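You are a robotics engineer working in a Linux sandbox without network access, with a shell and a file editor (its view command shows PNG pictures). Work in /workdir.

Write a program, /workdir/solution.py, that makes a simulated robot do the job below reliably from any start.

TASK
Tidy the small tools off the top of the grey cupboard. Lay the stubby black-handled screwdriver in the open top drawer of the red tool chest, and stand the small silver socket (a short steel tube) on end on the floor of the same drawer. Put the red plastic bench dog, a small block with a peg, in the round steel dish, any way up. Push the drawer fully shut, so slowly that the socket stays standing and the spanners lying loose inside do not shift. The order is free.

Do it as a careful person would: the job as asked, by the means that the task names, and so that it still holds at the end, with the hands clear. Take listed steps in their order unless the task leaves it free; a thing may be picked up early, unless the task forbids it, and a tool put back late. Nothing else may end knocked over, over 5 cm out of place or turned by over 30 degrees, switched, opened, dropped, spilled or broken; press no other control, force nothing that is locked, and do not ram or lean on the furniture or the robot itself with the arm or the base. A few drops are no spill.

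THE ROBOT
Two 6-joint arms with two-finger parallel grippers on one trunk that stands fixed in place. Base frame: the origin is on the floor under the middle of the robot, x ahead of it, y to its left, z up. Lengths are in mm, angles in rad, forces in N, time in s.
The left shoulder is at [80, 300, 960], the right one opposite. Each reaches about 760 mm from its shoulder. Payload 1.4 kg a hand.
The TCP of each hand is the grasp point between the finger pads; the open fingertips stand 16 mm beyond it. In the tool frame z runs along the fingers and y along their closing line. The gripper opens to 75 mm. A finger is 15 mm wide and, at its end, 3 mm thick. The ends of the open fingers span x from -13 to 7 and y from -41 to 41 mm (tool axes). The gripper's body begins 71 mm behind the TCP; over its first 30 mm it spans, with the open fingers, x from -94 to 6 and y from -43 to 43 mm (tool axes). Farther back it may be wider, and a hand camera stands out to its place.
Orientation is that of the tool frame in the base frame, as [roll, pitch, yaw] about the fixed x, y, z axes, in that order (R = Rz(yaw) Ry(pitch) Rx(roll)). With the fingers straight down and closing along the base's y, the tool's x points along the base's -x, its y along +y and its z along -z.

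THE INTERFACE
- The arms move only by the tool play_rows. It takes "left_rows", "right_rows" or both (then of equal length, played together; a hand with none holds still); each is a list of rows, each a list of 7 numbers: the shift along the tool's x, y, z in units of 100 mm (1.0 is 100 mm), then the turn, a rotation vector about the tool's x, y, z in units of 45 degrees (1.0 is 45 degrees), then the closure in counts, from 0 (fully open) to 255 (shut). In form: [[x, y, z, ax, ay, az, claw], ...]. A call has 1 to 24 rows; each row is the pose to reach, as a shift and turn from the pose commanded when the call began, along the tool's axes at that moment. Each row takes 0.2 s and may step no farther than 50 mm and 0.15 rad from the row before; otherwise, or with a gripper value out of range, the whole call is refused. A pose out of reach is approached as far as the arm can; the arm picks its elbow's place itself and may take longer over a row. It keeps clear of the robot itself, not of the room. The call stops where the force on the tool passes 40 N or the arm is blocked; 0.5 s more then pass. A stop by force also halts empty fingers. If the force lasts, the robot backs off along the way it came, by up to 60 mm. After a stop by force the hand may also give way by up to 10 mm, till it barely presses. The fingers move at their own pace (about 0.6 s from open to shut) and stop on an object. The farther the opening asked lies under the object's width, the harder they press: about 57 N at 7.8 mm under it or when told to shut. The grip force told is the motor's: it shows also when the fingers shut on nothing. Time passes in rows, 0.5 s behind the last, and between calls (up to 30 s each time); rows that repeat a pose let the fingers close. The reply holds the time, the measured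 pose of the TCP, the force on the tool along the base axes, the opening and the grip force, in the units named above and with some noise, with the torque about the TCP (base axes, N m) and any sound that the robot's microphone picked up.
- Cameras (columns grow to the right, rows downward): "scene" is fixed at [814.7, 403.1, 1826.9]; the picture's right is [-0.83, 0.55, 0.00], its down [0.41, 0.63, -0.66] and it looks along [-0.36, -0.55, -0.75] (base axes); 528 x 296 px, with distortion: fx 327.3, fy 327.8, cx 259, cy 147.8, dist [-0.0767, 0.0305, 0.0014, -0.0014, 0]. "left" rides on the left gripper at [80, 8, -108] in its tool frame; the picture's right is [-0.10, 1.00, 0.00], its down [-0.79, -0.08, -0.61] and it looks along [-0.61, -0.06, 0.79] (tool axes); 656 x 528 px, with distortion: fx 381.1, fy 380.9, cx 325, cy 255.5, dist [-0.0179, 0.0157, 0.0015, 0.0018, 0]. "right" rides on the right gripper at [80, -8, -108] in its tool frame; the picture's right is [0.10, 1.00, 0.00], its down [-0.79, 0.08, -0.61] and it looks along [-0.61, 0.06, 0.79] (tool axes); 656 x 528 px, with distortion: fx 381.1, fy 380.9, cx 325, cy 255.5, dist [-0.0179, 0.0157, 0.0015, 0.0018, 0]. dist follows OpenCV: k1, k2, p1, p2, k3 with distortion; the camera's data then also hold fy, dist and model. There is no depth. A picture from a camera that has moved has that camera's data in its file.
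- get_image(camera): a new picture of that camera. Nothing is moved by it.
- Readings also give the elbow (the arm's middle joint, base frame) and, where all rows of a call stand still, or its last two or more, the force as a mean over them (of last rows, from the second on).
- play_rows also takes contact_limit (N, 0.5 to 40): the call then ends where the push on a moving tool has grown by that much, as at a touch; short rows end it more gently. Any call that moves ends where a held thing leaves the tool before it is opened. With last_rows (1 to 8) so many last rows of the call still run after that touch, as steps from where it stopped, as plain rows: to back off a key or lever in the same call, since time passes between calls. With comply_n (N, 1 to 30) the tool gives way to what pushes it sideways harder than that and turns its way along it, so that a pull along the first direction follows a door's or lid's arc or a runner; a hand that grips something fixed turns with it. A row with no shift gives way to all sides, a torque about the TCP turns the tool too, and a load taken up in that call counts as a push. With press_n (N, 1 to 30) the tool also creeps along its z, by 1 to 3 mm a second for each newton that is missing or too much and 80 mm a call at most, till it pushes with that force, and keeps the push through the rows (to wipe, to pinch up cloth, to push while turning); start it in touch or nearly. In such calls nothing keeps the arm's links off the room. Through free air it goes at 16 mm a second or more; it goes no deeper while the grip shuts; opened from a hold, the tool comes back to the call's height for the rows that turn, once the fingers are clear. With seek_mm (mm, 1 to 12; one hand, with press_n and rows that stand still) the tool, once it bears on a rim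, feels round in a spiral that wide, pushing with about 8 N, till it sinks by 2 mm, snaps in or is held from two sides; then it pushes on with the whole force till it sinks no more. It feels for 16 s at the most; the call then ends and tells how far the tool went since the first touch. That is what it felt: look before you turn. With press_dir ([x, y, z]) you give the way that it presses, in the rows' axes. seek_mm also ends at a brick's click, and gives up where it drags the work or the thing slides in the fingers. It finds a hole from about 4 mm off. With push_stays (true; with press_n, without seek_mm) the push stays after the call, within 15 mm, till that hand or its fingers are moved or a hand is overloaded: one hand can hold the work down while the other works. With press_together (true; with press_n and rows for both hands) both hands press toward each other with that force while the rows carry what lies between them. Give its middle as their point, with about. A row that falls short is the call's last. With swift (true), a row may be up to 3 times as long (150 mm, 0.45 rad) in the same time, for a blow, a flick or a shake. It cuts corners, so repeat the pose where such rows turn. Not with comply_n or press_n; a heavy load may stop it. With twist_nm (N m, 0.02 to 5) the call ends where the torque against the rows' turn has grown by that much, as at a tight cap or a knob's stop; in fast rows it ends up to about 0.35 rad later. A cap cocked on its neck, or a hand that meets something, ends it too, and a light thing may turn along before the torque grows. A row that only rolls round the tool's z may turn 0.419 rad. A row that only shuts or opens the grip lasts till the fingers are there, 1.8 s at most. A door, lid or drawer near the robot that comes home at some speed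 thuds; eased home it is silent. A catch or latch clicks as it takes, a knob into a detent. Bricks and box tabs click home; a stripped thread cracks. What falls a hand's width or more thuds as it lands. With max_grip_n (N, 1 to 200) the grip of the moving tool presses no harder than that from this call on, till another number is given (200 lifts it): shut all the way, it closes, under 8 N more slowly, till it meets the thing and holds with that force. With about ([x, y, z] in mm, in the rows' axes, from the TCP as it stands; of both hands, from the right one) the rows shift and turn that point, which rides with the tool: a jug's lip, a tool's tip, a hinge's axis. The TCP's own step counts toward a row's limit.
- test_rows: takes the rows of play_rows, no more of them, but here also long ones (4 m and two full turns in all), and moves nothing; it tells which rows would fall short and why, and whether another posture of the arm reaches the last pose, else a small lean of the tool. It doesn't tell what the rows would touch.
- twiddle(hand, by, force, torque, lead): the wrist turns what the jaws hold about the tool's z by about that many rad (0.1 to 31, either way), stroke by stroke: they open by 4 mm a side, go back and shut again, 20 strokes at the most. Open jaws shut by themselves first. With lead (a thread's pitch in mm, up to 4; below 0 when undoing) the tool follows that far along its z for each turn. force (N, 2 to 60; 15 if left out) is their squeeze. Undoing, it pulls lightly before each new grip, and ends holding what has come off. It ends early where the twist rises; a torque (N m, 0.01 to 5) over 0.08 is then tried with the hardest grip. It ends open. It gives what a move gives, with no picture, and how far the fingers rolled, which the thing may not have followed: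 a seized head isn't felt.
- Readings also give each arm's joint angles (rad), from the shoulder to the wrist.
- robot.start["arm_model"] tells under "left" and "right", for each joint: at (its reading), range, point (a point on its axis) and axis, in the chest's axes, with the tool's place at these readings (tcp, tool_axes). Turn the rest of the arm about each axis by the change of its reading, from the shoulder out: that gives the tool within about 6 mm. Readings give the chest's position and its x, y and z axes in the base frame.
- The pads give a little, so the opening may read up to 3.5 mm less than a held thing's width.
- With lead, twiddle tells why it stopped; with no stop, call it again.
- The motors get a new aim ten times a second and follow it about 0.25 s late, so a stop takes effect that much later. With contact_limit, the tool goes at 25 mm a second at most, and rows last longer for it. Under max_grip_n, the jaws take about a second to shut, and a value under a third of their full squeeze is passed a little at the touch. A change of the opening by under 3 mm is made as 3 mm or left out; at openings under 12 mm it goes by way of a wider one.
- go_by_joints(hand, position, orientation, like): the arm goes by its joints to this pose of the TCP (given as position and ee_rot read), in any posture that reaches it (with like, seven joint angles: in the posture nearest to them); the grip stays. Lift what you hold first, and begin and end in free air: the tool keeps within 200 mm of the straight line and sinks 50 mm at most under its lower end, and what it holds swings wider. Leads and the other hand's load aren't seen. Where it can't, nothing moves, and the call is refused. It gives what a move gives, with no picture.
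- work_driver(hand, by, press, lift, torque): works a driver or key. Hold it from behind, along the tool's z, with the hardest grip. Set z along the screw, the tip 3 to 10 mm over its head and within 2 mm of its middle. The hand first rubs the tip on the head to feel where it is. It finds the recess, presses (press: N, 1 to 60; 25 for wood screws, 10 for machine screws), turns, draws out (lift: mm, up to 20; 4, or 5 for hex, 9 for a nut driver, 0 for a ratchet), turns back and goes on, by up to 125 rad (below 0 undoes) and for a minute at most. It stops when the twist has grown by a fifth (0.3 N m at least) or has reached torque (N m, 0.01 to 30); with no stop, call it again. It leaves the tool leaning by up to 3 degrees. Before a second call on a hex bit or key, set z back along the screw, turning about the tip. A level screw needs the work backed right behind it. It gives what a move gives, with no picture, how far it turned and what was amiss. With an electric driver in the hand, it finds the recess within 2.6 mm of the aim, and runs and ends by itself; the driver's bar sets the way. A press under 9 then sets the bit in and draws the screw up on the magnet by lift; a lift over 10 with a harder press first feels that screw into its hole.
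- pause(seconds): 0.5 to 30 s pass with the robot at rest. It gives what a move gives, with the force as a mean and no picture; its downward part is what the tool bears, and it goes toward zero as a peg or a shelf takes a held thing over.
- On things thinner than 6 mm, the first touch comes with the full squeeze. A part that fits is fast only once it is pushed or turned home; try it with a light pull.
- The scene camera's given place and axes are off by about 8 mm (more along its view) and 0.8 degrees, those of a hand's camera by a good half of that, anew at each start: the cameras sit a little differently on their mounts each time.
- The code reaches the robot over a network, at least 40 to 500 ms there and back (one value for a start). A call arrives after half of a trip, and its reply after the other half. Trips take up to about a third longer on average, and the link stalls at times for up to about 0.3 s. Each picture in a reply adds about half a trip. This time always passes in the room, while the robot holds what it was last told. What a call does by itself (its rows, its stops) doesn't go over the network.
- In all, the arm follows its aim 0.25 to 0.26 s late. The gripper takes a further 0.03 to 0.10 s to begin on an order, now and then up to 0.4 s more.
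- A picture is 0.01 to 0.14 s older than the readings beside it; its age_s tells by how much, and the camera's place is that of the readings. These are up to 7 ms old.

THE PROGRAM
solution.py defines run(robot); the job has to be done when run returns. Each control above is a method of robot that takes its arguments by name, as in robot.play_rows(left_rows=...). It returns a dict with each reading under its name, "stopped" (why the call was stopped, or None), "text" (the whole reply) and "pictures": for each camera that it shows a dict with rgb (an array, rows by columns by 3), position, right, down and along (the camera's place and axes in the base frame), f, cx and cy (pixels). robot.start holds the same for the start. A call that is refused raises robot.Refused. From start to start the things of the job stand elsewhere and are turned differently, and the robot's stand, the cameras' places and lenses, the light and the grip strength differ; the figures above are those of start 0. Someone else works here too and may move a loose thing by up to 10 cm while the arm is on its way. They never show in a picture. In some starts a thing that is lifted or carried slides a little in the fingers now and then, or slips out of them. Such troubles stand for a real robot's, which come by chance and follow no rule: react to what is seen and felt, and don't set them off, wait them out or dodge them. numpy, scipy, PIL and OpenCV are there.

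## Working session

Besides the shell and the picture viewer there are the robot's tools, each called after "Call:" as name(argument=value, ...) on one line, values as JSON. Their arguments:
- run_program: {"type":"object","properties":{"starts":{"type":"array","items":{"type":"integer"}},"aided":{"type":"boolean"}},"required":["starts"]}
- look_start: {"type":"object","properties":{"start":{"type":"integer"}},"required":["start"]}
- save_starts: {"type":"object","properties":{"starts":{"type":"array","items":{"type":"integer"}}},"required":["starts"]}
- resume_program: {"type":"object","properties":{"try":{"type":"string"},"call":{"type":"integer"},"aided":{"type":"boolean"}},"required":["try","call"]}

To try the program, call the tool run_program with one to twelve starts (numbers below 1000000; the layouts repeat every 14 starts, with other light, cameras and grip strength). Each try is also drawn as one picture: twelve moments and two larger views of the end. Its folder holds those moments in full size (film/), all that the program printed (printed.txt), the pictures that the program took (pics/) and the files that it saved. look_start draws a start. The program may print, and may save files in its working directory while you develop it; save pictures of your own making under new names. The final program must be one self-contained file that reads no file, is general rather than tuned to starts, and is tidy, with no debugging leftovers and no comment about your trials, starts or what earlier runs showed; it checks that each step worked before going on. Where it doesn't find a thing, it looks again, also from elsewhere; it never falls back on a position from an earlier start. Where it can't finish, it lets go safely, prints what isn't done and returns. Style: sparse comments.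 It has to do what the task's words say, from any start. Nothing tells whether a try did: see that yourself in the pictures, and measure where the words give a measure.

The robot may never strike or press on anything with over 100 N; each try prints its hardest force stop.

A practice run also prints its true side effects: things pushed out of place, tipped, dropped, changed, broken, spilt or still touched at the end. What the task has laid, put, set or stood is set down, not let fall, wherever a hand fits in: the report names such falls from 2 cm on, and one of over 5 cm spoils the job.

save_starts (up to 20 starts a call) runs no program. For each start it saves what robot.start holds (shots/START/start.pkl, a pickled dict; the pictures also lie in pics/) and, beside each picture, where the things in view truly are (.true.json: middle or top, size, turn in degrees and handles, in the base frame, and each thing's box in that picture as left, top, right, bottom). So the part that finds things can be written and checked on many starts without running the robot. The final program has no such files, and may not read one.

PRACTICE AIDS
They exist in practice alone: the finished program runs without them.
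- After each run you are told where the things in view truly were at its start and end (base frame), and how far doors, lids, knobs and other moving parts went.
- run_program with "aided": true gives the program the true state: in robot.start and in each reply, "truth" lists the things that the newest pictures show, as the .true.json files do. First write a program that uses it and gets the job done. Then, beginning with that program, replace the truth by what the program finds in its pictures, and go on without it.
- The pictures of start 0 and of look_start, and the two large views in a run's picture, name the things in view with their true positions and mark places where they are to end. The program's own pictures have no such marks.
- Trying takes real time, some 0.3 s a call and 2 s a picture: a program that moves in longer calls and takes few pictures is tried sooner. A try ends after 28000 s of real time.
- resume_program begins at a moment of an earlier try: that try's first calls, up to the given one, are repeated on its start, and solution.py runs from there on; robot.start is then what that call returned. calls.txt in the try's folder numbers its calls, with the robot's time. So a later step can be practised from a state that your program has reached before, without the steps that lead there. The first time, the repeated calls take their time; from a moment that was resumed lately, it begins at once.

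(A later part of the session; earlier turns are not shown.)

```bash
cd /workdir && ls && wc -l src/*.py dev/hook.py && cat src/a_model.py
```

```text
__pycache__
dev
pics
runs
shots
solution.py
src
start0
  352 src/a_model.py
  209 src/b_find.py
  199 src/c_arm.py
  491 src/d_task.py
   54 dev/hook.py
 1305 total
"""Tidies the screwdriver and the socket into the drawer and the bench dog into the dish.

All places are in the furniture's frame (mm, z up, x into the furniture). The robot's place in it
and the arm's own errors are found by matching the furniture's edges in the hand camera's pictures.
"""
import contextlib
import itertools

import cv2
import numpy as np
from scipy.spatial import ConvexHull, cKDTree
from scipy.spatial.transform import Rotation

UP = np.array([0., 0., 1.])

# Furniture
TOP_Z, FLOOR_Z = 900., 852.
TOP_X, TOP_Y = (497., 968.), (-354., 390.)
CHEST_X, CHEST_Y, CHEST_Z, RIM_Z = 488., (-1092., -408.), 961., 972.
DRAWER_Y, NEAR_HALF, WALL_Z, FRONT_Z = (-1050., -450.), (-780., -450.), 909., 931.
HANDLE_X, HANDLE_Z, INSIDE_X = 456., 913., 508.  # of the shut drawer

# Edge: its axis, a point on it, its extent, channel (0 grey, 1 red), brighter side, on the drawer
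EDGES = [
    (1, (497.7, 0, 899.2), (-354, 390), 0, None, 0),
    (1, (999.6, 0, 887.4), (-354, 390), 0, None, 0),
    (0, (0, -354.4, 899.8), (497, 970), 0, None, 0),
    (0, (0, -331.3, 900), (497, 970), 0, None, 0),
    (1, (497.2, 0, 873.9), (-330, 370), 0, None, 0),
    (2, (496.8, 19.2, 0), (100, 875), 0, None, 0),
    (2, (496.9, -327.6, 0), (100, 875), 0, None, 0),
    (1, (494.8, 0, 970.2), (-1085, -416), 0, (-1, 0, -1), 0),
    (1, (494.4, 0, 971), (-1085, -416), 1, (-1, 0, -1), 0),
    (1, (488.1, 0, 932.9), (-1060, -440), 0, (1, 0, 1), 0),
    (1, (487.7, 0, 933.1), (-1060, -440), 1, (1, 0, 1), 0),
    (0, (0, -416.8, 970.3), (493, 950), 0, (0, 1, -.5), 0),
    (0, (0, -417.5, 969.8), (493, 950), 1, (0, 1, -.5), 0),
    (1, (488.1, 0, 968.6), (-1090, -410), 0, (1, 0, 1), 0),
    (0, (0, -409.1, 969.6), (487, 950), 0, (0, -1, .5), 0),
    (1, (488.1, 0, 954), (-1090, -410), 0, None, 0),
    (0, (0, -408.8, 955), (487, 950), 0, None, 0),
    (0, (0, -445.9, 908.4), (260, 480), 0, None, 0),
    (1, (489.9, 0, 930.1), (-1040, -460), 1, (1, 0, .5), 1),
    (1, (488.7, 0, 929), (-1040, -460), 0, (-1, 0, -.5), 1),
    (1, (504.1, 0, 930.3), (-1060, -440), 1, (-1, 0, -.5), 1),
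]

# Hand, in tool axes; a finger's y counts outward from its pad
TIP, WRIST = np.array([0., 0., 16.]), np.array([-44., 0., -166.])
FINGER = np.array([(-94, 0, -49), (-75, 0, -45), (-45, 0, -24.2), (-18.6, 0, .4), (-4.4, 0, 16), (5.9, 0, 16),
                   (6.8, 2.2, 15.9), (6.9, 7, -11.2), (7.1, 18, -38), (7, 24, -58)])


def turn(vector):
    return Rotation.from_rotvec(vector).as_matrix()


def yaw_turn(degrees):
    return turn(np.multiply.outer(np.radians(degrees), UP))


def unit(v):
    return v / np.linalg.norm(v, axis=-1, keepdims=True)


def tool_turn(azimuth, lean, roll=0.):
    """Fingers down, then leaned toward the azimuth and rolled about themselves (degrees)."""
    leaned = turn(np.multiply.outer(np.radians(lean), [0, -1, 0]))
    return yaw_turn(azimuth) @ leaned @ np.diag([-1., 1., -1.]) @ yaw_turn(roll)


def grid(*axes):
    return np.stack(np.meshgrid(*axes, indexing='ij'), -1).reshape(-1, len(axes)).astype(float)


def along(points, step):
    """Points at most a step apart on a polyline."""
    pieces = [np.linspace(a, b, int(np.linalg.norm(b - a) / step) + 1, endpoint=False)
              for a, b in zip(points, points[1:])]
    return np.concatenate(pieces + [points[-1:]])


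def sample(image, uv):
    """Bilinear lookup, zero outside the picture."""
    flat = np.float32(np.nan_to_num(uv, nan=-9).clip(-9, 9999).reshape(-1, 2))
    padded = np.resize(flat, (-(-len(flat) // 512), 512, 2))
    values = cv2.remap(image, padded, None, cv2.INTER_LINEAR).reshape((-1,) + image.shape[2:])
    return values[:len(flat)].reshape(uv.shape[:-1] + image.shape[2:])


class Kinematics:
    JOINTS = [0, 1, 3, 4, 5, 6]

    def __init__(self, start, side):
        model, chest = start['arm_model'][side], np.array(start['chest position'])
        self.at = np.array(model['at'])[self.JOINTS]
        self.low, self.high = np.array(model['range'])[self.JOINTS].T + [[.03], [-.03]]
        self.low[2] = .46  # the elbow is straight at .24
        self.points = np.array(model['point'])[self.JOINTS] + chest
        self.axes = unit(np.array(model['axis'])[self.JOINTS])
        self.tcp = np.array(model['tcp']) + chest
        self.tool = Rotation.from_matrix(np.array(model['tool_axes']).T).as_matrix()

    def forward(self, q):
        """TCP, tool axes, and the joints' points and axes; q may hold many postures."""
        R, t, points, axes = np.broadcast_to(np.eye(3), q.shape[:-1] + (3, 3)), 0., [], []
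        for i in range(6):
            points.append(R @ self.points[i] + t)
            axes.append(R @ self.axes[i])
            R = R @ turn(np.multiply.outer(q[..., i] - self.at[i], self.axes[i]))
            t = points[-1] - R @ self.points[i]
        return R @ self.tcp + t, R @ self.tool, np.stack(points, -2), np.stack(axes, -2)

    def inverse(self, p, R, offsets, start=None, lever=200.):
        """Joint readings for one or many poses, and whether they reach them; a short lever lets the tool lean."""
        q = np.tile([0, .6, 1.4, .6, 1.57, 0] if start is None else start, p.shape[:-1] + (1,))
        if start is None:
            wrist = p + R @ WRIST - self.points[0]
            q[..., 0] = np.arctan2(wrist[..., 1], wrist[..., 0]) * self.axes[0, 2]
        for _ in range(22):
            p1, R1, points, axes = self.forward(q + offsets)
            twist = Rotation.from_matrix(R @ np.swapaxes(R1, -1, -2)).as_rotvec()
            error = np.concatenate([p - p1, lever * twist], -1)[..., None]
            if np.abs(error).max() < .05:
                break
            J = np.concatenate([np.cross(axes, p1[..., None, :] - points), lever * axes], -1)
            pull = J @ error
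            held = ((q <= self.low) & (pull[..., 0] < 0)) | ((q >= self.high) & (pull[..., 0] > 0))
            damping = np.where(held, 1e9, 20)[..., None] * np.eye(6)
            step = np.linalg.solve(J @ np.swapaxes(J, -1, -2) + damping, pull)[..., 0]
            q = np.clip(q + step / np.maximum(1, np.abs(step).max(-1, keepdims=True) / .5), self.low, self.high)
        return q, np.abs(error).max((-1, -2)) < .5


class View:
    """A hand camera's picture, freed of distortion; R and p, its pose, are set by the calibration."""

    def __init__(self, picture, q, opening, tool_p, tool_R):
        self.K = np.array([[picture['f'], 0, picture['cx']], [0, picture['fy'], picture['cy']], [0, 0, 1]])
        self.rgb = cv2.undistort(picture['rgb'], self.K, np.array(picture['dist'], float)).astype('f4')
        self.grey = self.rgb.mean(2)
        axes = np.array([picture['right'], picture['down'], picture['along']]).T
        self.mount_R = Rotation.from_matrix(tool_R.T @ axes).as_matrix()
        self.mount_p = tool_R.T @ (picture['position'] - tool_p)
        self.q, self.opening, self.play = q, opening, np.zeros(6)
        self.R = self.p = self.clear = None
        self.cache = {}

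    def pixels(self, local):
        depth = np.where(local[..., 2:] > 20, local[..., 2:], np.nan)
        return local[..., :2] / depth * np.diag(self.K)[:2] + self.K[:2, 2]

    def project(self, points):
        return self.pixels((points - self.p) @ self.R)

    def project_hand(self, points, shift):
        return self.pixels((points - self.mount_p - shift) @ self.mount_R)

    def finger(self, points, sign):
        return (points + [0, self.opening / 2, 0]) * [1, sign, 1]

    def mask_hand(self, shift):
        mask = np.ones(self.grey.shape, 'u1')
        parts = [self.finger(np.r_[part, [[7, 0, -58], [-55, 0, -58]]], sign)
                 for part in (FINGER[2:8], FINGER[7:]) for sign in (-1, 1)]
        for part in parts + [grid([-94, 8], [-48, 48], [-58, -100])]:
            cv2.fillConvexPoly(mask, cv2.convexHull(np.int32(self.project_hand(part, shift))), 0)
        self.clear = np.float32(cv2.erode(mask, np.ones((11, 11)), borderValue=0))

    def segments(self):
        """Straight edges: the rays to their ends (camera axes), their lengths and channels."""
        if 'segments' not in self.cache:
            red = self.rgb[..., 0] - 1.15 * self.rgb[..., 1:].max(2)
            ends, channel = [np.zeros((0, 2, 2))], []
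            for k, (image, blur, quantum) in enumerate([(self.grey, .6, 1.), (red.clip(0) + 9, .9, 2.)]):
                detector = cv2.createLineSegmentDetector(cv2.LSD_REFINE_STD, .8, blur, quantum)
                found = detector.detect(np.uint8(np.sqrt(255 * image.clip(0, 255))))[0]
                if found is not None:
                    ends.append(found.reshape(-1, 2, 2) + .125)
                    channel += [k] * len(found)
            ends = np.concatenate(ends)
            length = np.linalg.norm(ends[:, 0] - ends[:, 1], axis=1)
            keep = (length > 18) & (sample(self.clear, ends.mean(1)) > .5)
            rays = unit(np.dstack([ends, np.ones((len(ends), 2))]) @ np.linalg.inv(self.K).T)
            self.cache['segments'] = rays[keep], length[keep], np.array(channel)[keep]
        return self.cache['segments']


class Calibration:
    """Joint offsets (6), camera turn (3) and base tilt (2) in degrees; base place (3), drawer travel (1)."""
    SPREAD = np.array([2, .6, .6, 2, 2, 2, .5, .5, .5, .4, .7, 100, 100, 5, 200])
    PLAY = np.array([.16, .12, .06, .2, .25, .15])

    def __init__(self, kinematics):
        self.kin = kinematics
        self.x, self.prior = np.zeros(15), np.zeros(15)
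        self.information = np.diag(self.SPREAD ** -2.)
        self.shift = np.zeros(3)

    @property
    def base(self):
        return self.kin.points[0] + self.x[11:14]

    @property
    def travel(self):
        return self.x[14]

    def tilt(self):
        return turn(np.radians([self.x[9], self.x[10], 0]))

    def pose(self, q, play=0.):
        """The true pose of the tool at these joint readings, and the joints' points and axes."""
        p, R, points, axes = self.kin.forward(q + np.radians(self.x[:6] + play))
        tilt, root = self.tilt(), self.kin.points[0]
        return (p - root) @ tilt.T + self.base, tilt @ R, (points - root) @ tilt.T + self.base, axes @ tilt.T

    def joints(self, p, R, **options):
        """The joint readings that truly give these poses, and whether they can be reached."""
        tilt, offsets = self.tilt(), np.radians(self.x[:6])
        return self.kin.inverse((p - self.base) @ tilt + self.kin.points[0], tilt.T @ R, offsets, **options)

    def place(self, view):
        """Sets the view's pose; returns its turn and shift per unit of x."""
        p, R, points, axes = self.pose(view.q, view.play)
        view.tool_p, view.tool_R, tip = p, R, p + R @ TIP
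        mounted = R @ turn(np.radians(self.x[6:9]))
        view.R, view.p = mounted @ view.mount_R, tip + mounted @ (view.mount_p + self.shift - TIP)
        axes, points = np.r_[axes, R.T, np.eye(3)[:2]], np.r_[points, [tip] * 3, [self.base] * 2]
        J = np.zeros((7, 15))
        J[:6, :11] = np.radians(np.c_[axes, np.cross(axes, view.p - points)]).T
        J[3:, 11:] = np.eye(4)
        return J

    def find_fingers(self, views):
        """Finds how the camera sits on the hand from the outline of the open fingers."""
        edge = along(FINGER[2:9], 1.5)
        view = views[0]
        for step, blur in ((1.5, 2.5), (.5, 1.2), (.2, .8)):
            slope = 0
            for v in views:
                smooth = cv2.GaussianBlur(np.log(v.grey + 12), (0, 0), blur)
                g = np.dstack(np.gradient(smooth)[::-1]) * blur
                slope = slope + g / (.1 + np.linalg.norm(g, axis=2, keepdims=True))
            shifts = self.shift + step * grid(*[np.arange(-7, 8)] * 3) @ (view.mount_R * [1, 1, 1.7]).T
            score = 0
            for sign in (-1, 1):
                uv = view.project_hand(view.finger(edge, sign), shifts[:, None])
                outward = unit(np.gradient(uv, axis=1))[..., ::-1] * [sign, -sign]
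                score = score + (sample(slope, uv) * outward).sum(2).mean(1)
            self.shift = shifts[score.argmax()]
        return score.max() / 2 / len(views)

    def misfit(self, view, edge, shifts=np.zeros(3)):
        """The segments that run like an edge, how far (px) their ends lie off it, and whether within its extent."""
        axis, point, (low, high), channel, bright, moves = edge
        rays, length, channels = view.segments()
        rays = rays @ view.R.T
        planes = unit(np.cross(rays[:, 0], rays[:, 1]))
        like = (channels == channel) & (np.abs(planes[:, axis]) < .02 + 1 / length)
        k = np.nonzero(like & (planes @ bright < 0) if bright else like)[0]
        rays, eye = rays[k], (view.p + shifts)[..., None, None, :]
        toward = (point - eye - [moves * self.travel, 0, 0]) * (np.arange(3) != axis)
        normal = np.cross(unit(toward), np.eye(3)[axis])
        nearness = np.maximum((rays * toward).sum(-1) / (toward * toward).sum(-1), 1e-9)
        at = eye[..., axis] + rays[..., axis] / nearness
        inside = (at.min(-1) > low - 10) & (at.max(-1) < high + 10)
        return k, (rays * normal).sum(-1) * view.K[0, 0], inside, normal[..., 0, 0, :], nearness

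    def support(self, views, edges, shifts, tolerance):
        """How much of the pictures' edges the model explains, for each shift of the robot."""
        total = np.zeros(len(shifts))
        for view, edge in itertools.product(views, edges):
            k, off, inside, _, _ = self.misfit(view, edge, shifts)
            total += np.sqrt((inside * np.exp(-(off ** 2).mean(-1) / tolerance ** 2)) @ view.segments()[1][k])
        return total

    def equations(self, view, tolerance, edges):
        """Normal equations in the view's turn, its shift and the drawer's travel."""
        rays, length, channels = view.segments()
        rays, f = rays @ view.R.T, view.K[0, 0]
        J, error, best = np.zeros((len(rays), 2, 7)), np.zeros((len(rays), 2)), np.full(len(rays), float(tolerance))
        for edge in edges:
            k, off, inside, normal, nearness = self.misfit(view, edge)
            better = inside & (np.abs(off).max(1) < best[k])
            k = k[better]
            best[k], error[k] = np.abs(off[better]).max(1), off[better]
            J[k, :, :3] = np.cross(rays[k], normal) * f
            J[k, :, 3:] = np.r_[normal, edge[5] * normal[0]] * nearness[better, :, None] * f
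        matched = best < tolerance
        weight = (matched * np.minimum(length, 120) / 40)[:, None] / (1 + (2 * error / tolerance) ** 2)
        view.matched = length[matched].sum()
        # Other edges still tell the turn, since most run along an axis of the room.
        k = ~matched & (channels == 0) & (length > 25)
        planes = unit(np.cross(rays[k, 0], rays[k, 1]))
        axes = np.eye(3)[np.abs(planes).argmin(1)]
        variance = (2.4 / length[k] ** 1.5 + .002) ** 2 + (tolerance / 1000) ** 2
        J[k, 0, :3], error[k, 0] = np.cross(planes, axes), (planes * axes).sum(1)
        weight[k, 0] = np.minimum(length[k], 120) / 120 / variance / (1 + error[k, 0] ** 2 / variance / 2) ** 2
        J, weight = J.reshape(-1, 7), weight.ravel()
        return J.T @ (J * weight[:, None]), J.T @ (weight * error.ravel())

    def adjust(self, views, tolerances, edges=EDGES, keep=False):
        """Fits x and each view's joint play; with keep, the result is the prior of later fits."""
        for tolerance in tolerances:
            H, g, plays = self.information.copy(), self.information @ (self.x - self.prior), []
            for view in views:
                J = self.place(view)
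                h, b = self.equations(view, tolerance, edges)
                h, b = J.T @ h @ J, J.T @ b
                inverse = np.linalg.inv(h[:6, :6] + np.diag(self.PLAY ** -2))
                gain, rest = inverse @ h[:6], inverse @ (b[:6] + view.play / self.PLAY ** 2)
                H += h - h[:, :6] @ gain
                g += b - h[:, :6] @ rest
                plays.append((gain, rest))
            step = -np.linalg.solve(H, g)
            self.x = self.x + step
            for view, (gain, rest) in zip(views, plays):
                view.play = view.play - rest - gain @ step
                self.place(view)
        if keep:
            self.prior, self.information = self.x, H

    def locate(self, views):
        """Finds the furniture in the first views; tells whether its edges were all there."""
        self.x = self.prior = np.zeros(15)
        self.information = np.diag(self.SPREAD ** -2.)
        fingers = self.find_fingers(views)
        for view in views:
            view.play = np.zeros(6)
            view.mask_hand(self.shift)
        self.adjust(views, (80, 60, 40, 30, 20, 12, 8, 5, 3, 2), edges=[])
        fixed, moving = ([e for e in EDGES if e[5] == k] for k in (0, 1))
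        shifts = grid(*[np.arange(-150, 151, 6)] * 2, [0])
        best = shifts[self.support(views, fixed, shifts, 6).argmax()]
        shifts = best + grid(*[np.arange(-12, 13, 3)] * 3)
        self.x = self.x + np.r_[np.zeros(11), shifts[self.support(views, fixed, shifts, 3).argmax()], 0]
        self.adjust(views, (9, 7, 5, 4, 3), edges=fixed)
        travels = np.arange(0., 400, 2)
        support = self.support(views, moving, np.outer(travels, [1, 0, 0]), 8)
        self.x[14] = travels[support.argmax()]
        self.adjust(views, (10, 7, 5, 4, 3, 2.5, 2), keep=True)
        least = min(self.support(views, [e for e in fixed if e[0] == k], np.zeros((1, 3)), 2)[0] for k in (0, 1))
        note('located', fingers, support.max(), least, self.x)  #dev
        return fingers > .2 and support.max() > 20 and least > 40

    def register(self, view, refit):
        """Gives a view its pose. After a refit, x also holds that view's play, for the short moves that follow."""
        view.mask_hand(self.shift)
        self.place(view)
        if refit:
            self.adjust([view], (9, 7, 5, 4, 3, 2.5, 2), keep=True)
            self.x = self.x + np.r_[view.play, np.zeros(9)]
```

```bash
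cd /workdir && cat src/b_find.py
```

```text
def lathe(profile, count=24):
    """Points on rings about z; the profile lists (z, radius)."""
    angles = np.linspace(0, 2 * np.pi, count, endpoint=False)
    return np.array([(r * np.cos(a), r * np.sin(a), z) for z, r in profile for a in angles])


def skin(part):
    """Points about 5 mm apart on the edges of a convex part."""
    if np.ptp(part[:, 2]) == 0:
        return part
    faces = ConvexHull(part).simplices
    points = np.concatenate([along(part[[a, b, c, a]], 5) for a, b, c in faces])
    return points[np.unique(np.floor(points / 4), axis=0, return_index=True)[1]]


class Kind:
    """A thing's convex parts, the groups of them whose outlines show, and the ways it can rest."""

    def __init__(self, name, parts, groups, rests, enough, tint=None):
        self.name, self.parts, self.groups, self.enough, self.tint = name, parts, groups, enough, tint
        self.points = np.concatenate([skin(part) for part in parts])
        self.rests = [(turn(np.radians(tilt)), symmetry) for tilt, symmetry in rests]


# A rest is a tilt from the thing's own axes and the yaw after which it looks the same again.
SOCKET = Kind('socket', [lathe([(-14, 9), (14, 9)]), lathe([(14, 8.6)]), lathe([(14, 7.2)])],
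              [[0], [1], [2]], [((0, 0, 0), 0), ((0, 90, 0), 180)], .35)
SCREWDRIVER = Kind('screwdriver',
                   [lathe([(-20, 6), (-18, 11.6), (-15, 17), (-8, 17.4), (8, 16.4), (16, 13.9), (21, 11.7)]),
                    lathe([(21, 11.7), (25.5, 13.6), (27.5, 12.9), (29.5, 8.7)]), lathe([(29, 2.8), (69, 2.8), (73, 1)])],
                   [[0, 1, 2], [0, 1]], [((0, 95.5, 0), 360)], .3, 'dark')
DOG = Kind('bench dog', [grid([-21.5, 21.5], [-12.6, 12.6], [-8.7, 9.5]), lathe([(-31.5, 9.3), (-8.7, 9.3)])],
           [[0, 1]], [((0, 0, 0), 180), ((0, 62, 0), 360), ((90, 0, 0), 360), ((0, 90, 0), 360), ((180, 0, 0), 180)],
           .33, 'orange')
DISH = Kind('dish', [lathe([(-8.5, 63), (20, 72.5)], 48), lathe([(20, 73)], 48), lathe([(-7, 61)], 48), lathe([(-21, 40)])],
            [[0], [1], [2]], [((0, 0, 0), 0)], .24)
DISH.points = lathe(np.linspace((-7, 61.5), (20, 73), 7), 90)  # only its wall is in the way
DISH_FLOOR = 15.


class Thing:
    def __init__(self, kind, p, yaw=0., rest=0, ground=TOP_Z, score=0.):
        self.kind, self.p, self.yaw, self.rest, self.ground, self.score = kind, p, yaw, rest, ground, score
        self.R = yaw_turn(yaw) @ kind.rests[rest][0]
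        self.height = -(np.concatenate(kind.parts) @ self.R[2]).min()

    def moved(self, shift, yaw, score=0.):
        return Thing(self.kind, self.p + shift, self.yaw + yaw, self.rest, self.ground, score)

    def points(self):
        return self.kind.points @ self.R.T + self.p


def resting(kind, spot, yaw, rest):
    thing = Thing(kind, spot, yaw, rest, spot[2])
    thing.p = spot + thing.height * UP
    return thing


def tint_image(view, tint):
    if tint not in view.cache:
        if tint == 'orange':
            smooth = cv2.GaussianBlur(view.rgb, (0, 0), .6)
            level = (smooth[..., 0] - smooth[..., 1:].max(2)) / (smooth[..., 0] + 10)
            view.cache[tint] = (level / .25 - .4).clip(0, 1)
        else:
            smooth = cv2.GaussianBlur(view.grey, (0, 0), 2) + 1
            view.cache[tint] = (3.5 - 5 * smooth / cv2.dilate(smooth, np.ones((121, 121)))).clip(0, 1)
    return view.cache[tint]


def edge_image(view, blur):
    """The edges' direction as a doubled angle, scaled toward one where they stand out of the grain."""
    if blur not in view.cache:
        gy, gx = np.gradient(cv2.GaussianBlur(np.sqrt(view.rgb + 4), (0, 0), blur), axis=(0, 1))
        xx, yy, xy = (gx * gx).sum(2), (gy * gy).sum(2), (gx * gy).sum(2)
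        strength = xx + yy + 1e-9
        level = np.sqrt(strength / (6 * np.median(strength) + .01 / blur ** 2))
        scale = level ** 2 / (1 + level) ** 2 / strength * view.clear
        view.cache[blur] = np.float32(np.dstack([(xx - yy) * scale, 2 * xy * scale, view.clear]))
    return view.cache[blur]


def outline(view, thing):
    """Points on the thing's outline, and the doubled angle of its normal there."""
    other_end = thing.kind is SOCKET and (view.p - thing.p) @ thing.R[:, 2] < 0
    R = -thing.R if other_end else thing.R
    parts = [view.project(part @ R.T + thing.p) for part in thing.kind.parts]
    every = np.concatenate(parts)
    low, size = every.min(0), np.ptp(every, axis=0).max()
    if not size < 900 or (low > view.grey.shape[::-1]).any() or (low + size < 0).any():
        return None
    scale, points, tangents = 236 / size, [], []
    for group in thing.kind.groups:
        mask = np.zeros((240, 240), 'u1')
        for i in group:
            cv2.fillConvexPoly(mask, cv2.convexHull(np.int32(((parts[i] - low) * scale + 2) * 16)), 1, shift=4)
        ring = max(cv2.findContours(mask, cv2.RETR_EXTERNAL, cv2.CHAIN_APPROX_NONE)[0], key=len)[:, 0]
        points.append(ring[::8])
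        tangents.append((np.roll(ring, -5, 0) - np.roll(ring, 5, 0))[::8])
    angle = 2 * np.arctan2(*np.concatenate(tangents).T[::-1])
    points = (np.concatenate(points) - 2) / scale + low
    depth = (thing.p - view.p) @ view.R[:, 2]
    local = np.c_[(points - view.K[:2, 2]) / np.diag(view.K)[:2], np.ones(len(points))] * depth
    return local, -np.c_[np.cos(angle), np.sin(angle)]


def match(views, thing, shifts, blur):
    """How well the pictures' edges follow the thing's outline, for each shift of it."""
    total, seen = np.zeros(len(shifts)), np.zeros(len(shifts))
    for view in views:
        shape = outline(view, thing)
        if shape:
            found = sample(edge_image(view, blur), view.pixels(shape[0] + (shifts @ view.R)[:, None]))
            total += (found[..., :2] * shape[1]).sum(2).mean(1)
            seen += found[..., 2].mean(1)
    return total / np.maximum(seen + .2, .8)


def tinted(views, tint, places):
    total, seen = 0, 1e-3
    for view in views:
        uv = view.project(places)
        clear = sample(view.clear, uv)
        total, seen = total + clear * (sample(tint_image(view, tint), uv) if tint else 1), seen + clear
    return total / seen


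def refine(views, thing):
    for step, swing, blur in ((2, 7, 2), (1.5, 5, 1.2), (1, 3, 1.2), (.6, 2, .8), (.4, 1, .8)):
        shifts = step * grid(range(-2, 3), range(-2, 3), [-.7, 0, .7])
        lifted = (thing.p[2] + shifts[:, 2] - thing.ground - thing.height) ** 2 / 900
        trials = []
        for yaw in (0, -swing, swing) if thing.kind.rests[thing.rest][1] else (0,):
            score = match(views, thing.moved(0, yaw), shifts, blur) - lifted
            trials.append(thing.moved(shifts[score.argmax()], yaw, score.max()))
        thing = max(trials, key=lambda t: t.score)
    return thing.moved(0, 0, max(thing.score, match(views, thing, np.zeros((1, 3)), 1.2)[0] - lifted.mean()))


def track(view, thing):
    """The thing as a close picture shows it. Only its size tells its distance, so that counts half."""
    ray = unit(thing.p - view.p)
    across = unit(np.cross(ray, view.R[:, 0]))
    axes, now = np.array([np.cross(across, ray), across, ray]), thing
    for count, step, depth, blur in ((10, 1.4, 5, 2), (3, .6, 2, 1.2), (2, .3, .8, 1.2)):
        shifts = grid(*[np.arange(-count, count + 1) * step] * 2, np.arange(-2, 3) * depth) @ axes
        score = match([view], now, shifts, blur) - ((now.p + shifts - thing.p) @ ray / 45) ** 2
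        now = now.moved(shifts[score.argmax()], 0, score.max())
    return now.moved((thing.p - now.p) @ ray / 2 * ray, 0, now.score)


def search(views, kind, cells, rests):
    """The best fit of a thing that rests within 15 mm of one of the cells (points on the ground)."""
    shifts = grid(*[np.arange(-15, 16, 2.5)] * 2, [0])
    fits = []
    for rest, (_, symmetry) in enumerate(kind.rests[:rests]):
        trials = []
        for cell in cells:
            thing = resting(kind, cell, 0, rest)
            on_dark = kind.tint == 'dark' and not TOP_Z <= cell[2] < FRONT_Z
            near = shifts[tinted(views, None if on_dark else kind.tint, thing.p + shifts) > .5]
            for yaw in np.arange(0, symmetry or 1, 15.) if len(near) else []:
                score = match(views, thing.moved(0, yaw), near, 2)
                trials.append(thing.moved(near[score.argmax()], yaw, score.max()))
        fits += [refine(views, t) for t in sorted(trials, key=lambda t: -t.score)[:6]]
    return max(fits, key=lambda t: t.score, default=None)


def cells_in(x, y, z):
    return grid(*[np.linspace(low + 15, high - 15, int((high - low) / 30) + 1) for low, high in (x, y)], [z])


class Floor:
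    """A plan of the open drawer's floor, with the distance from each place to whatever lies there."""
    STEP = 1.5

    def __init__(self, views, travel):
        self.corner = np.array([INSIDE_X - travel, NEAR_HALF[0] - 50])
        xs, ys = np.arange(self.corner[0], CHEST_X + 12, self.STEP), np.arange(self.corner[1], DRAWER_Y[1], self.STEP)
        places = grid(xs, ys, [FLOOR_Z + 4]).reshape(len(xs), len(ys), 3)
        seen, busy = np.zeros((2,) + places.shape[:2], bool)
        disc = cv2.getStructuringElement(cv2.MORPH_ELLIPSE, (21, 21))
        for view in views:
            uv, toward = view.project(places), view.p - places
            at_front, at_wall = (places + toward * (z + 2 - FLOOR_Z) / toward[..., 2:] for z in (FRONT_Z, WALL_Z))
            visible = (sample(view.clear, uv) > .9) & (at_wall[..., 1] < DRAWER_Y[1] - 2)
            visible &= (at_front[..., 0] > self.corner[0]) & (at_front[..., 0] < CHEST_X - 4)
            plan = sample(cv2.GaussianBlur(np.log(view.rgb.max(2) + 20), (0, 0), .8), uv)
            for level in (plan, -plan):
                lowest = cv2.erode(np.where(visible, level, np.float32(9)), disc)
                contrast = (level - cv2.dilate(np.where(visible, lowest, np.float32(-9)), disc)) * visible
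                busy |= cv2.morphologyEx(contrast, cv2.MORPH_OPEN, np.ones((2, 2))) > .27
            seen |= visible
        free = np.pad(np.uint8(seen & ~busy), 1)
        self.room = cv2.distanceTransform(free, cv2.DIST_L2, 5)[1:-1, 1:-1] * self.STEP
        self.points = places[::2, ::2][busy[::2, ::2]]

    def hide(self, view):
        """Masks what lay in the drawer at first, whose edges could be taken for a thing's."""
        local = (self.points - view.p) @ view.R
        for uv, depth in zip(view.pixels(local), local[:, 2]):
            if np.abs(uv).max() < 999:
                cv2.circle(view.clear, np.int32(uv), int(2 + 5 * view.K[0, 0] / depth), 0, -1)

    def room_at(self, points):
        return sample(self.room, ((points[..., :2] - self.corner) / self.STEP)[..., ::-1])
```

```bash
cd /workdir && cat src/c_arm.py
```

```text
class Failed(Exception):
    pass


def hand_points(opening, side):
    """Points on the hand in tool axes, each with the margin that it should keep."""
    far, near = along(FINGER[:6], 6), along(FINGER[5:], 6)
    plate = np.concatenate([along(np.array([p, [6, 0, p[2]]]), 14) for p in far[::2]] + [far])
    back = plate + np.outer(np.interp(-plate[:, 2], -FINGER[6:, 2], FINGER[6:, 1]), [0, 1, 0])
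    finger = np.r_[plate, back, near * [1, 0, 1], near] + [0, opening / 2, 0]
    body = np.r_[grid(np.linspace(-94, 8, 6), np.linspace(-48, 48, 7), [-58, -100]),
                 lathe([(z, 45) for z in range(-130, -280, -30)], 10) + [-44, 0, 0]]
    camera = np.array([(x, y, z) for x, z in ((30, -112), (52, -112), (74, -104), (88, -104), (100, -121), (84, -136))
                       for y in (-6, 8, 22)]) * [1, 1 if side == 'left' else -1, 1]
    points = np.r_[finger, finger * [1, -1, 1], body, camera]
    return np.c_[points, np.interp(-points[:, 2], [-16, 60], [1, 6])]


def placed(points, p, R):
    return points[..., :3] @ np.swapaxes(R, -1, -2) + p[..., None, :]


class Room:
    """What the hand has to keep clear of."""

    def __init__(self, calibration, loose, left):
        back, (x, y) = calibration.travel, calibration.x[11:13]
        self.boxes = np.array([
            [(TOP_X[0], TOP_Y[0], 0), (1000, TOP_Y[1], TOP_Z)],
            [(CHEST_X, CHEST_Y[0], 0), (1000, CHEST_Y[1], CHEST_Z)],
            [(x - 200, y - 400, 0), (x + 140, y + 400, 890)],  # the robot's trunk and shoulder
            [(*calibration.base[:2] - 70, 0), (*calibration.base[:2] + 70, 1010)],
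            [(CHEST_X, CHEST_Y[0], 0), (CHEST_X + 12, CHEST_Y[1], RIM_Z)],
            [(CHEST_X, CHEST_Y[1] - 12, 0), (1000, CHEST_Y[1], RIM_Z)],
            [(HANDLE_X - back, DRAWER_Y[0], 0), (CHEST_X, DRAWER_Y[1] + 16, FLOOR_Z)],  # the drawer
            [(INSIDE_X - back, DRAWER_Y[1], 0), (CHEST_X, DRAWER_Y[1] + 16, WALL_Z)],
            [(HANDLE_X - back, DRAWER_Y[0], 0), (INSIDE_X - back, DRAWER_Y[1] + 18, FRONT_Z)],
            [(545, left, 0), (1000, 400, 1050)],  # tall things beside and behind the dish
            [(765, -40, 0), (1000, 400, 1125)]], float)
        self.loose = [cKDTree(points) for points in loose if len(points)]

    def clearance(self, points, p, R):
        """By how much the hand's points keep more than their margins, in each pose."""
        world = placed(points, p, R)
        least = np.full(world.shape[:-1], 40.)
        for low, high in self.boxes:
            out = np.maximum(low - world, world - high)
            least = np.minimum(least, np.linalg.norm(out.clip(0), axis=-1) + out.max(-1).clip(None, 0))
        for tree in self.loose:
            near = ((world > tree.mins - 30) & (world < tree.maxes + 30)).all(-1)
            least[near] = np.minimum(least[near], tree.query(world[near], distance_upper_bound=40)[0] - 5)
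        return (least - points[:, 3]).min(-1)


class Arm:
    STIFFNESS = 1000 * np.array([80, 80, 80, 10, 10, 10])  # N mm / rad

    def __init__(self, robot, side):
        self.robot, self.side, self.reply = robot, side, robot.start
        self.kin = Kinematics(robot.start, side)
        self.cal = Calibration(self.kin)
        self.aim, self.claw, self.aim_known = self.q, 0, False

    def read(self, name):
        return np.array(self.reply[f'{self.side}_{name}'])

    @property
    def q(self):
        return self.read('joint angles')[Kinematics.JOINTS]

    @property
    def opening(self):
        return float(self.read('opening'))

    def pose(self):
        return self.cal.pose(self.q)[:2]

    def picture(self):
        picture = self.robot.get_image(camera=self.side)['pictures'][self.side]
        tool = Rotation.from_euler('xyz', self.read('ee_rot')).as_matrix()
        return View(picture, self.q, self.opening, self.read('position'), tool)

    def play(self, postures):
        """One call; tells whether it ran to its end."""
        (p0, R0), (p, R) = self.kin.forward(self.aim)[:2], self.kin.forward(postures)[:2]
        turns = Rotation.from_matrix(R0.T @ R).as_rotvec() / (np.pi / 4)
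        rows = np.c_[(p - p0) @ R0 / 100, turns, np.full(len(p), self.claw)]
        self.reply = self.robot.play_rows(**{self.side + '_rows': rows.tolist()})
        ended = not self.reply['stopped'] and 'out of reach' not in self.reply['text']
        if not ended: note('STOP', self.reply['stopped'], [l[:250] for l in self.reply['text'].split('\n') if not l.startswith(('left', 'right_', 'right j', 'chest', 'time'))])  #dev
        self.aim, self.aim_known = (postures[-1], self.aim_known) if ended else (self.q, False)
        return ended

    def follow(self, postures, speed=160.):
        """Moves along a path in joint space, easing in and out, at this peak speed (mm/s)."""
        path = along(np.vstack([self.aim, postures]).clip(self.kin.low - [.02, .02, .08, .02, .02, .02], self.kin.high + .02), .005)
        path[0] = self.aim
        p, R = self.kin.forward(path)[:2]
        turns = Rotation.from_matrix(np.swapaxes(R[:-1], 1, 2) @ R[1:]).magnitude()
        rows = np.maximum(np.linalg.norm(np.diff(p, axis=0), axis=1) / (.2 * speed), turns / .12)
        rows = np.r_[0, np.cumsum(np.maximum(rows, np.abs(np.diff(path, axis=0)).max(1) / .12) + 1e-9)]
        calls = int(rows[-1] / 14) + 1
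        count = int(rows[-1] / calls * np.pi / 2) + 1
        eased = np.r_[.5 - .5 * np.cos(np.linspace(0, np.pi, count + 1)[1:]), 1]
        for call in range(calls):
            at = (call + eased) / calls * rows[-1]
            if not self.play(np.stack([np.interp(at, rows, joint) for joint in path.T], 1)):
                return False
        return True

    def reset_aim(self):
        """After a stop the commanded pose is not known; in free air this sets it anew."""
        if not self.aim_known:
            p, R = self.kin.forward(self.aim)[:2]
            angles = Rotation.from_matrix(R).as_euler('xyz')
            with contextlib.suppress(self.robot.Refused):
                self.reply = self.robot.go_by_joints(hand=self.side, position=p.tolist(), orientation=angles.tolist(),
                                                     like=self.read('joint angles').tolist())
                self.aim_known = not self.reply['stopped']

    def grip(self, opening):
        self.claw = round(255 * (1 - np.clip(opening / 75, 0, 1)))
        self.play(np.tile(self.aim, (4, 1)))

    def shift_to(self, p, R, speed=60., lever=200.):
        """A straight move by as much as the measured pose lacks, which takes out the joints' lag."""
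        p0, R0 = self.pose()
        part = np.linspace(0, 1, int(np.linalg.norm(p - p0) / 15) + 2)[1:, None]
        turns = R0 @ turn(part * Rotation.from_matrix(R0.T @ R).as_rotvec())
        q = self.cal.joints(p0 + part * (p - p0), turns, start=self.q, lever=lever)[0]
        return self.follow(q + (self.aim - self.q).clip(-.06, .06), speed)

    def settle(self, p, R, tolerance=1.2, tries=3):
        for _ in range(tries):
            now, turned = self.pose()
            if np.linalg.norm(p - now) < tolerance and Rotation.from_matrix(turned.T @ R).magnitude() < .02:
                break
            if not self.shift_to(p, R, 40):
                return False
        return True

    def give(self, q, direction):
        """How far the joints (rad) and the fingertips (mm) yield for each newton that they push with."""
        p, R, points, axes = self.cal.pose(q)
        levers = np.cross(axes, (p + R @ TIP)[..., None, :] - points) @ direction
        return levers / self.STIFFNESS, (levers ** 2 / self.STIFFNESS).sum(-1)

    def rise(self, q, height):
        """Postures from q straight up to this height; the tool leans where the wrist needs it."""
        path, (p, R) = [q], self.cal.pose(q)[:2]
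        for z in np.arange(height, p[2] + 5, -30)[::-1]:
            path.append(self.cal.joints(np.r_[p[:2], z], R, start=path[-1], lever=40.)[0])
        return path

    def travel(self, goal, points, room, lowest=0):
        """Goes to a posture by the lowest path that keeps clear."""
        if not self.aim_known:
            self.follow(self.rise(self.aim, 1010), 80)
            self.reset_aim()
        best = -np.inf, None
        for height in sorted({max(z, lowest) for z in (0, 950, 975, 1000, 1025, 1050, 1080)}):
            path = np.array(self.rise(self.aim, height) + self.rise(goal, height)[::-1])
            p, R = self.cal.pose(along(path, .02))[:2]
            clearance = room.clearance(points, p, R)
            way = np.r_[0, np.cumsum(np.linalg.norm(np.diff(p, axis=0), axis=1))]
            wanted = np.minimum(clearance[0] + (way - 60).clip(0) / 5, clearance[-1] + (way[-1] - way - 60).clip(0) / 5)
            spare = (clearance - np.minimum(wanted - 1, 18)).min()
            best = max(best, (spare, path), key=lambda pair: pair[0])
            if spare >= 0:
                break
        note('travel', height, round(best[0], 1))  #dev
        return self.follow(best[1])

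    def choose(self, p, R, cost, points, room, backs=(0,), count=1):
        """The cheapest poses that are in reach and clear, also when drawn back along the tool by these amounts."""
        span = np.linalg.norm(p + R @ WRIST - self.cal.base - 45 * UP, axis=1)
        order = [i for i in np.argsort(cost) if np.isfinite(cost[i]) and 200 < span[i] < 640]
        found = []
        for first in range(0, len(order), 600):
            k = np.array(order[first:first + 600])
            if len(found) >= count and cost[k[0]] > found[count - 1][0]:
                break
            extra = np.zeros(len(k))
            for back in backs[::-1]:
                at = p[k] - back * R[k, :, 2]
                q, good = self.cal.joints(at, R[k])
                k, q, at, extra = k[good], q[good], at[good], extra[good]
                clearance = room.clearance(points, at, R[k])
                limit = np.minimum(q - self.kin.low, self.kin.high - q).min(1)
                strain = 8 * (.12 - limit).clip(0) + 3 * (.8 - q[:, 2]).clip(0)
                extra = np.maximum(extra, (5 - clearance).clip(0) ** 2 / 16 + strain)
                k, q, extra = k[clearance > -3], q[clearance > -3], extra[clearance > -3]
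                if not len(k):
                    break
            found += [(cost[i] + e + abs(posture[4] - np.pi / 2), i, posture) for i, e, posture in zip(k, extra, q)]
            found.sort(key=lambda item: item[0])
        return found[:count]
```

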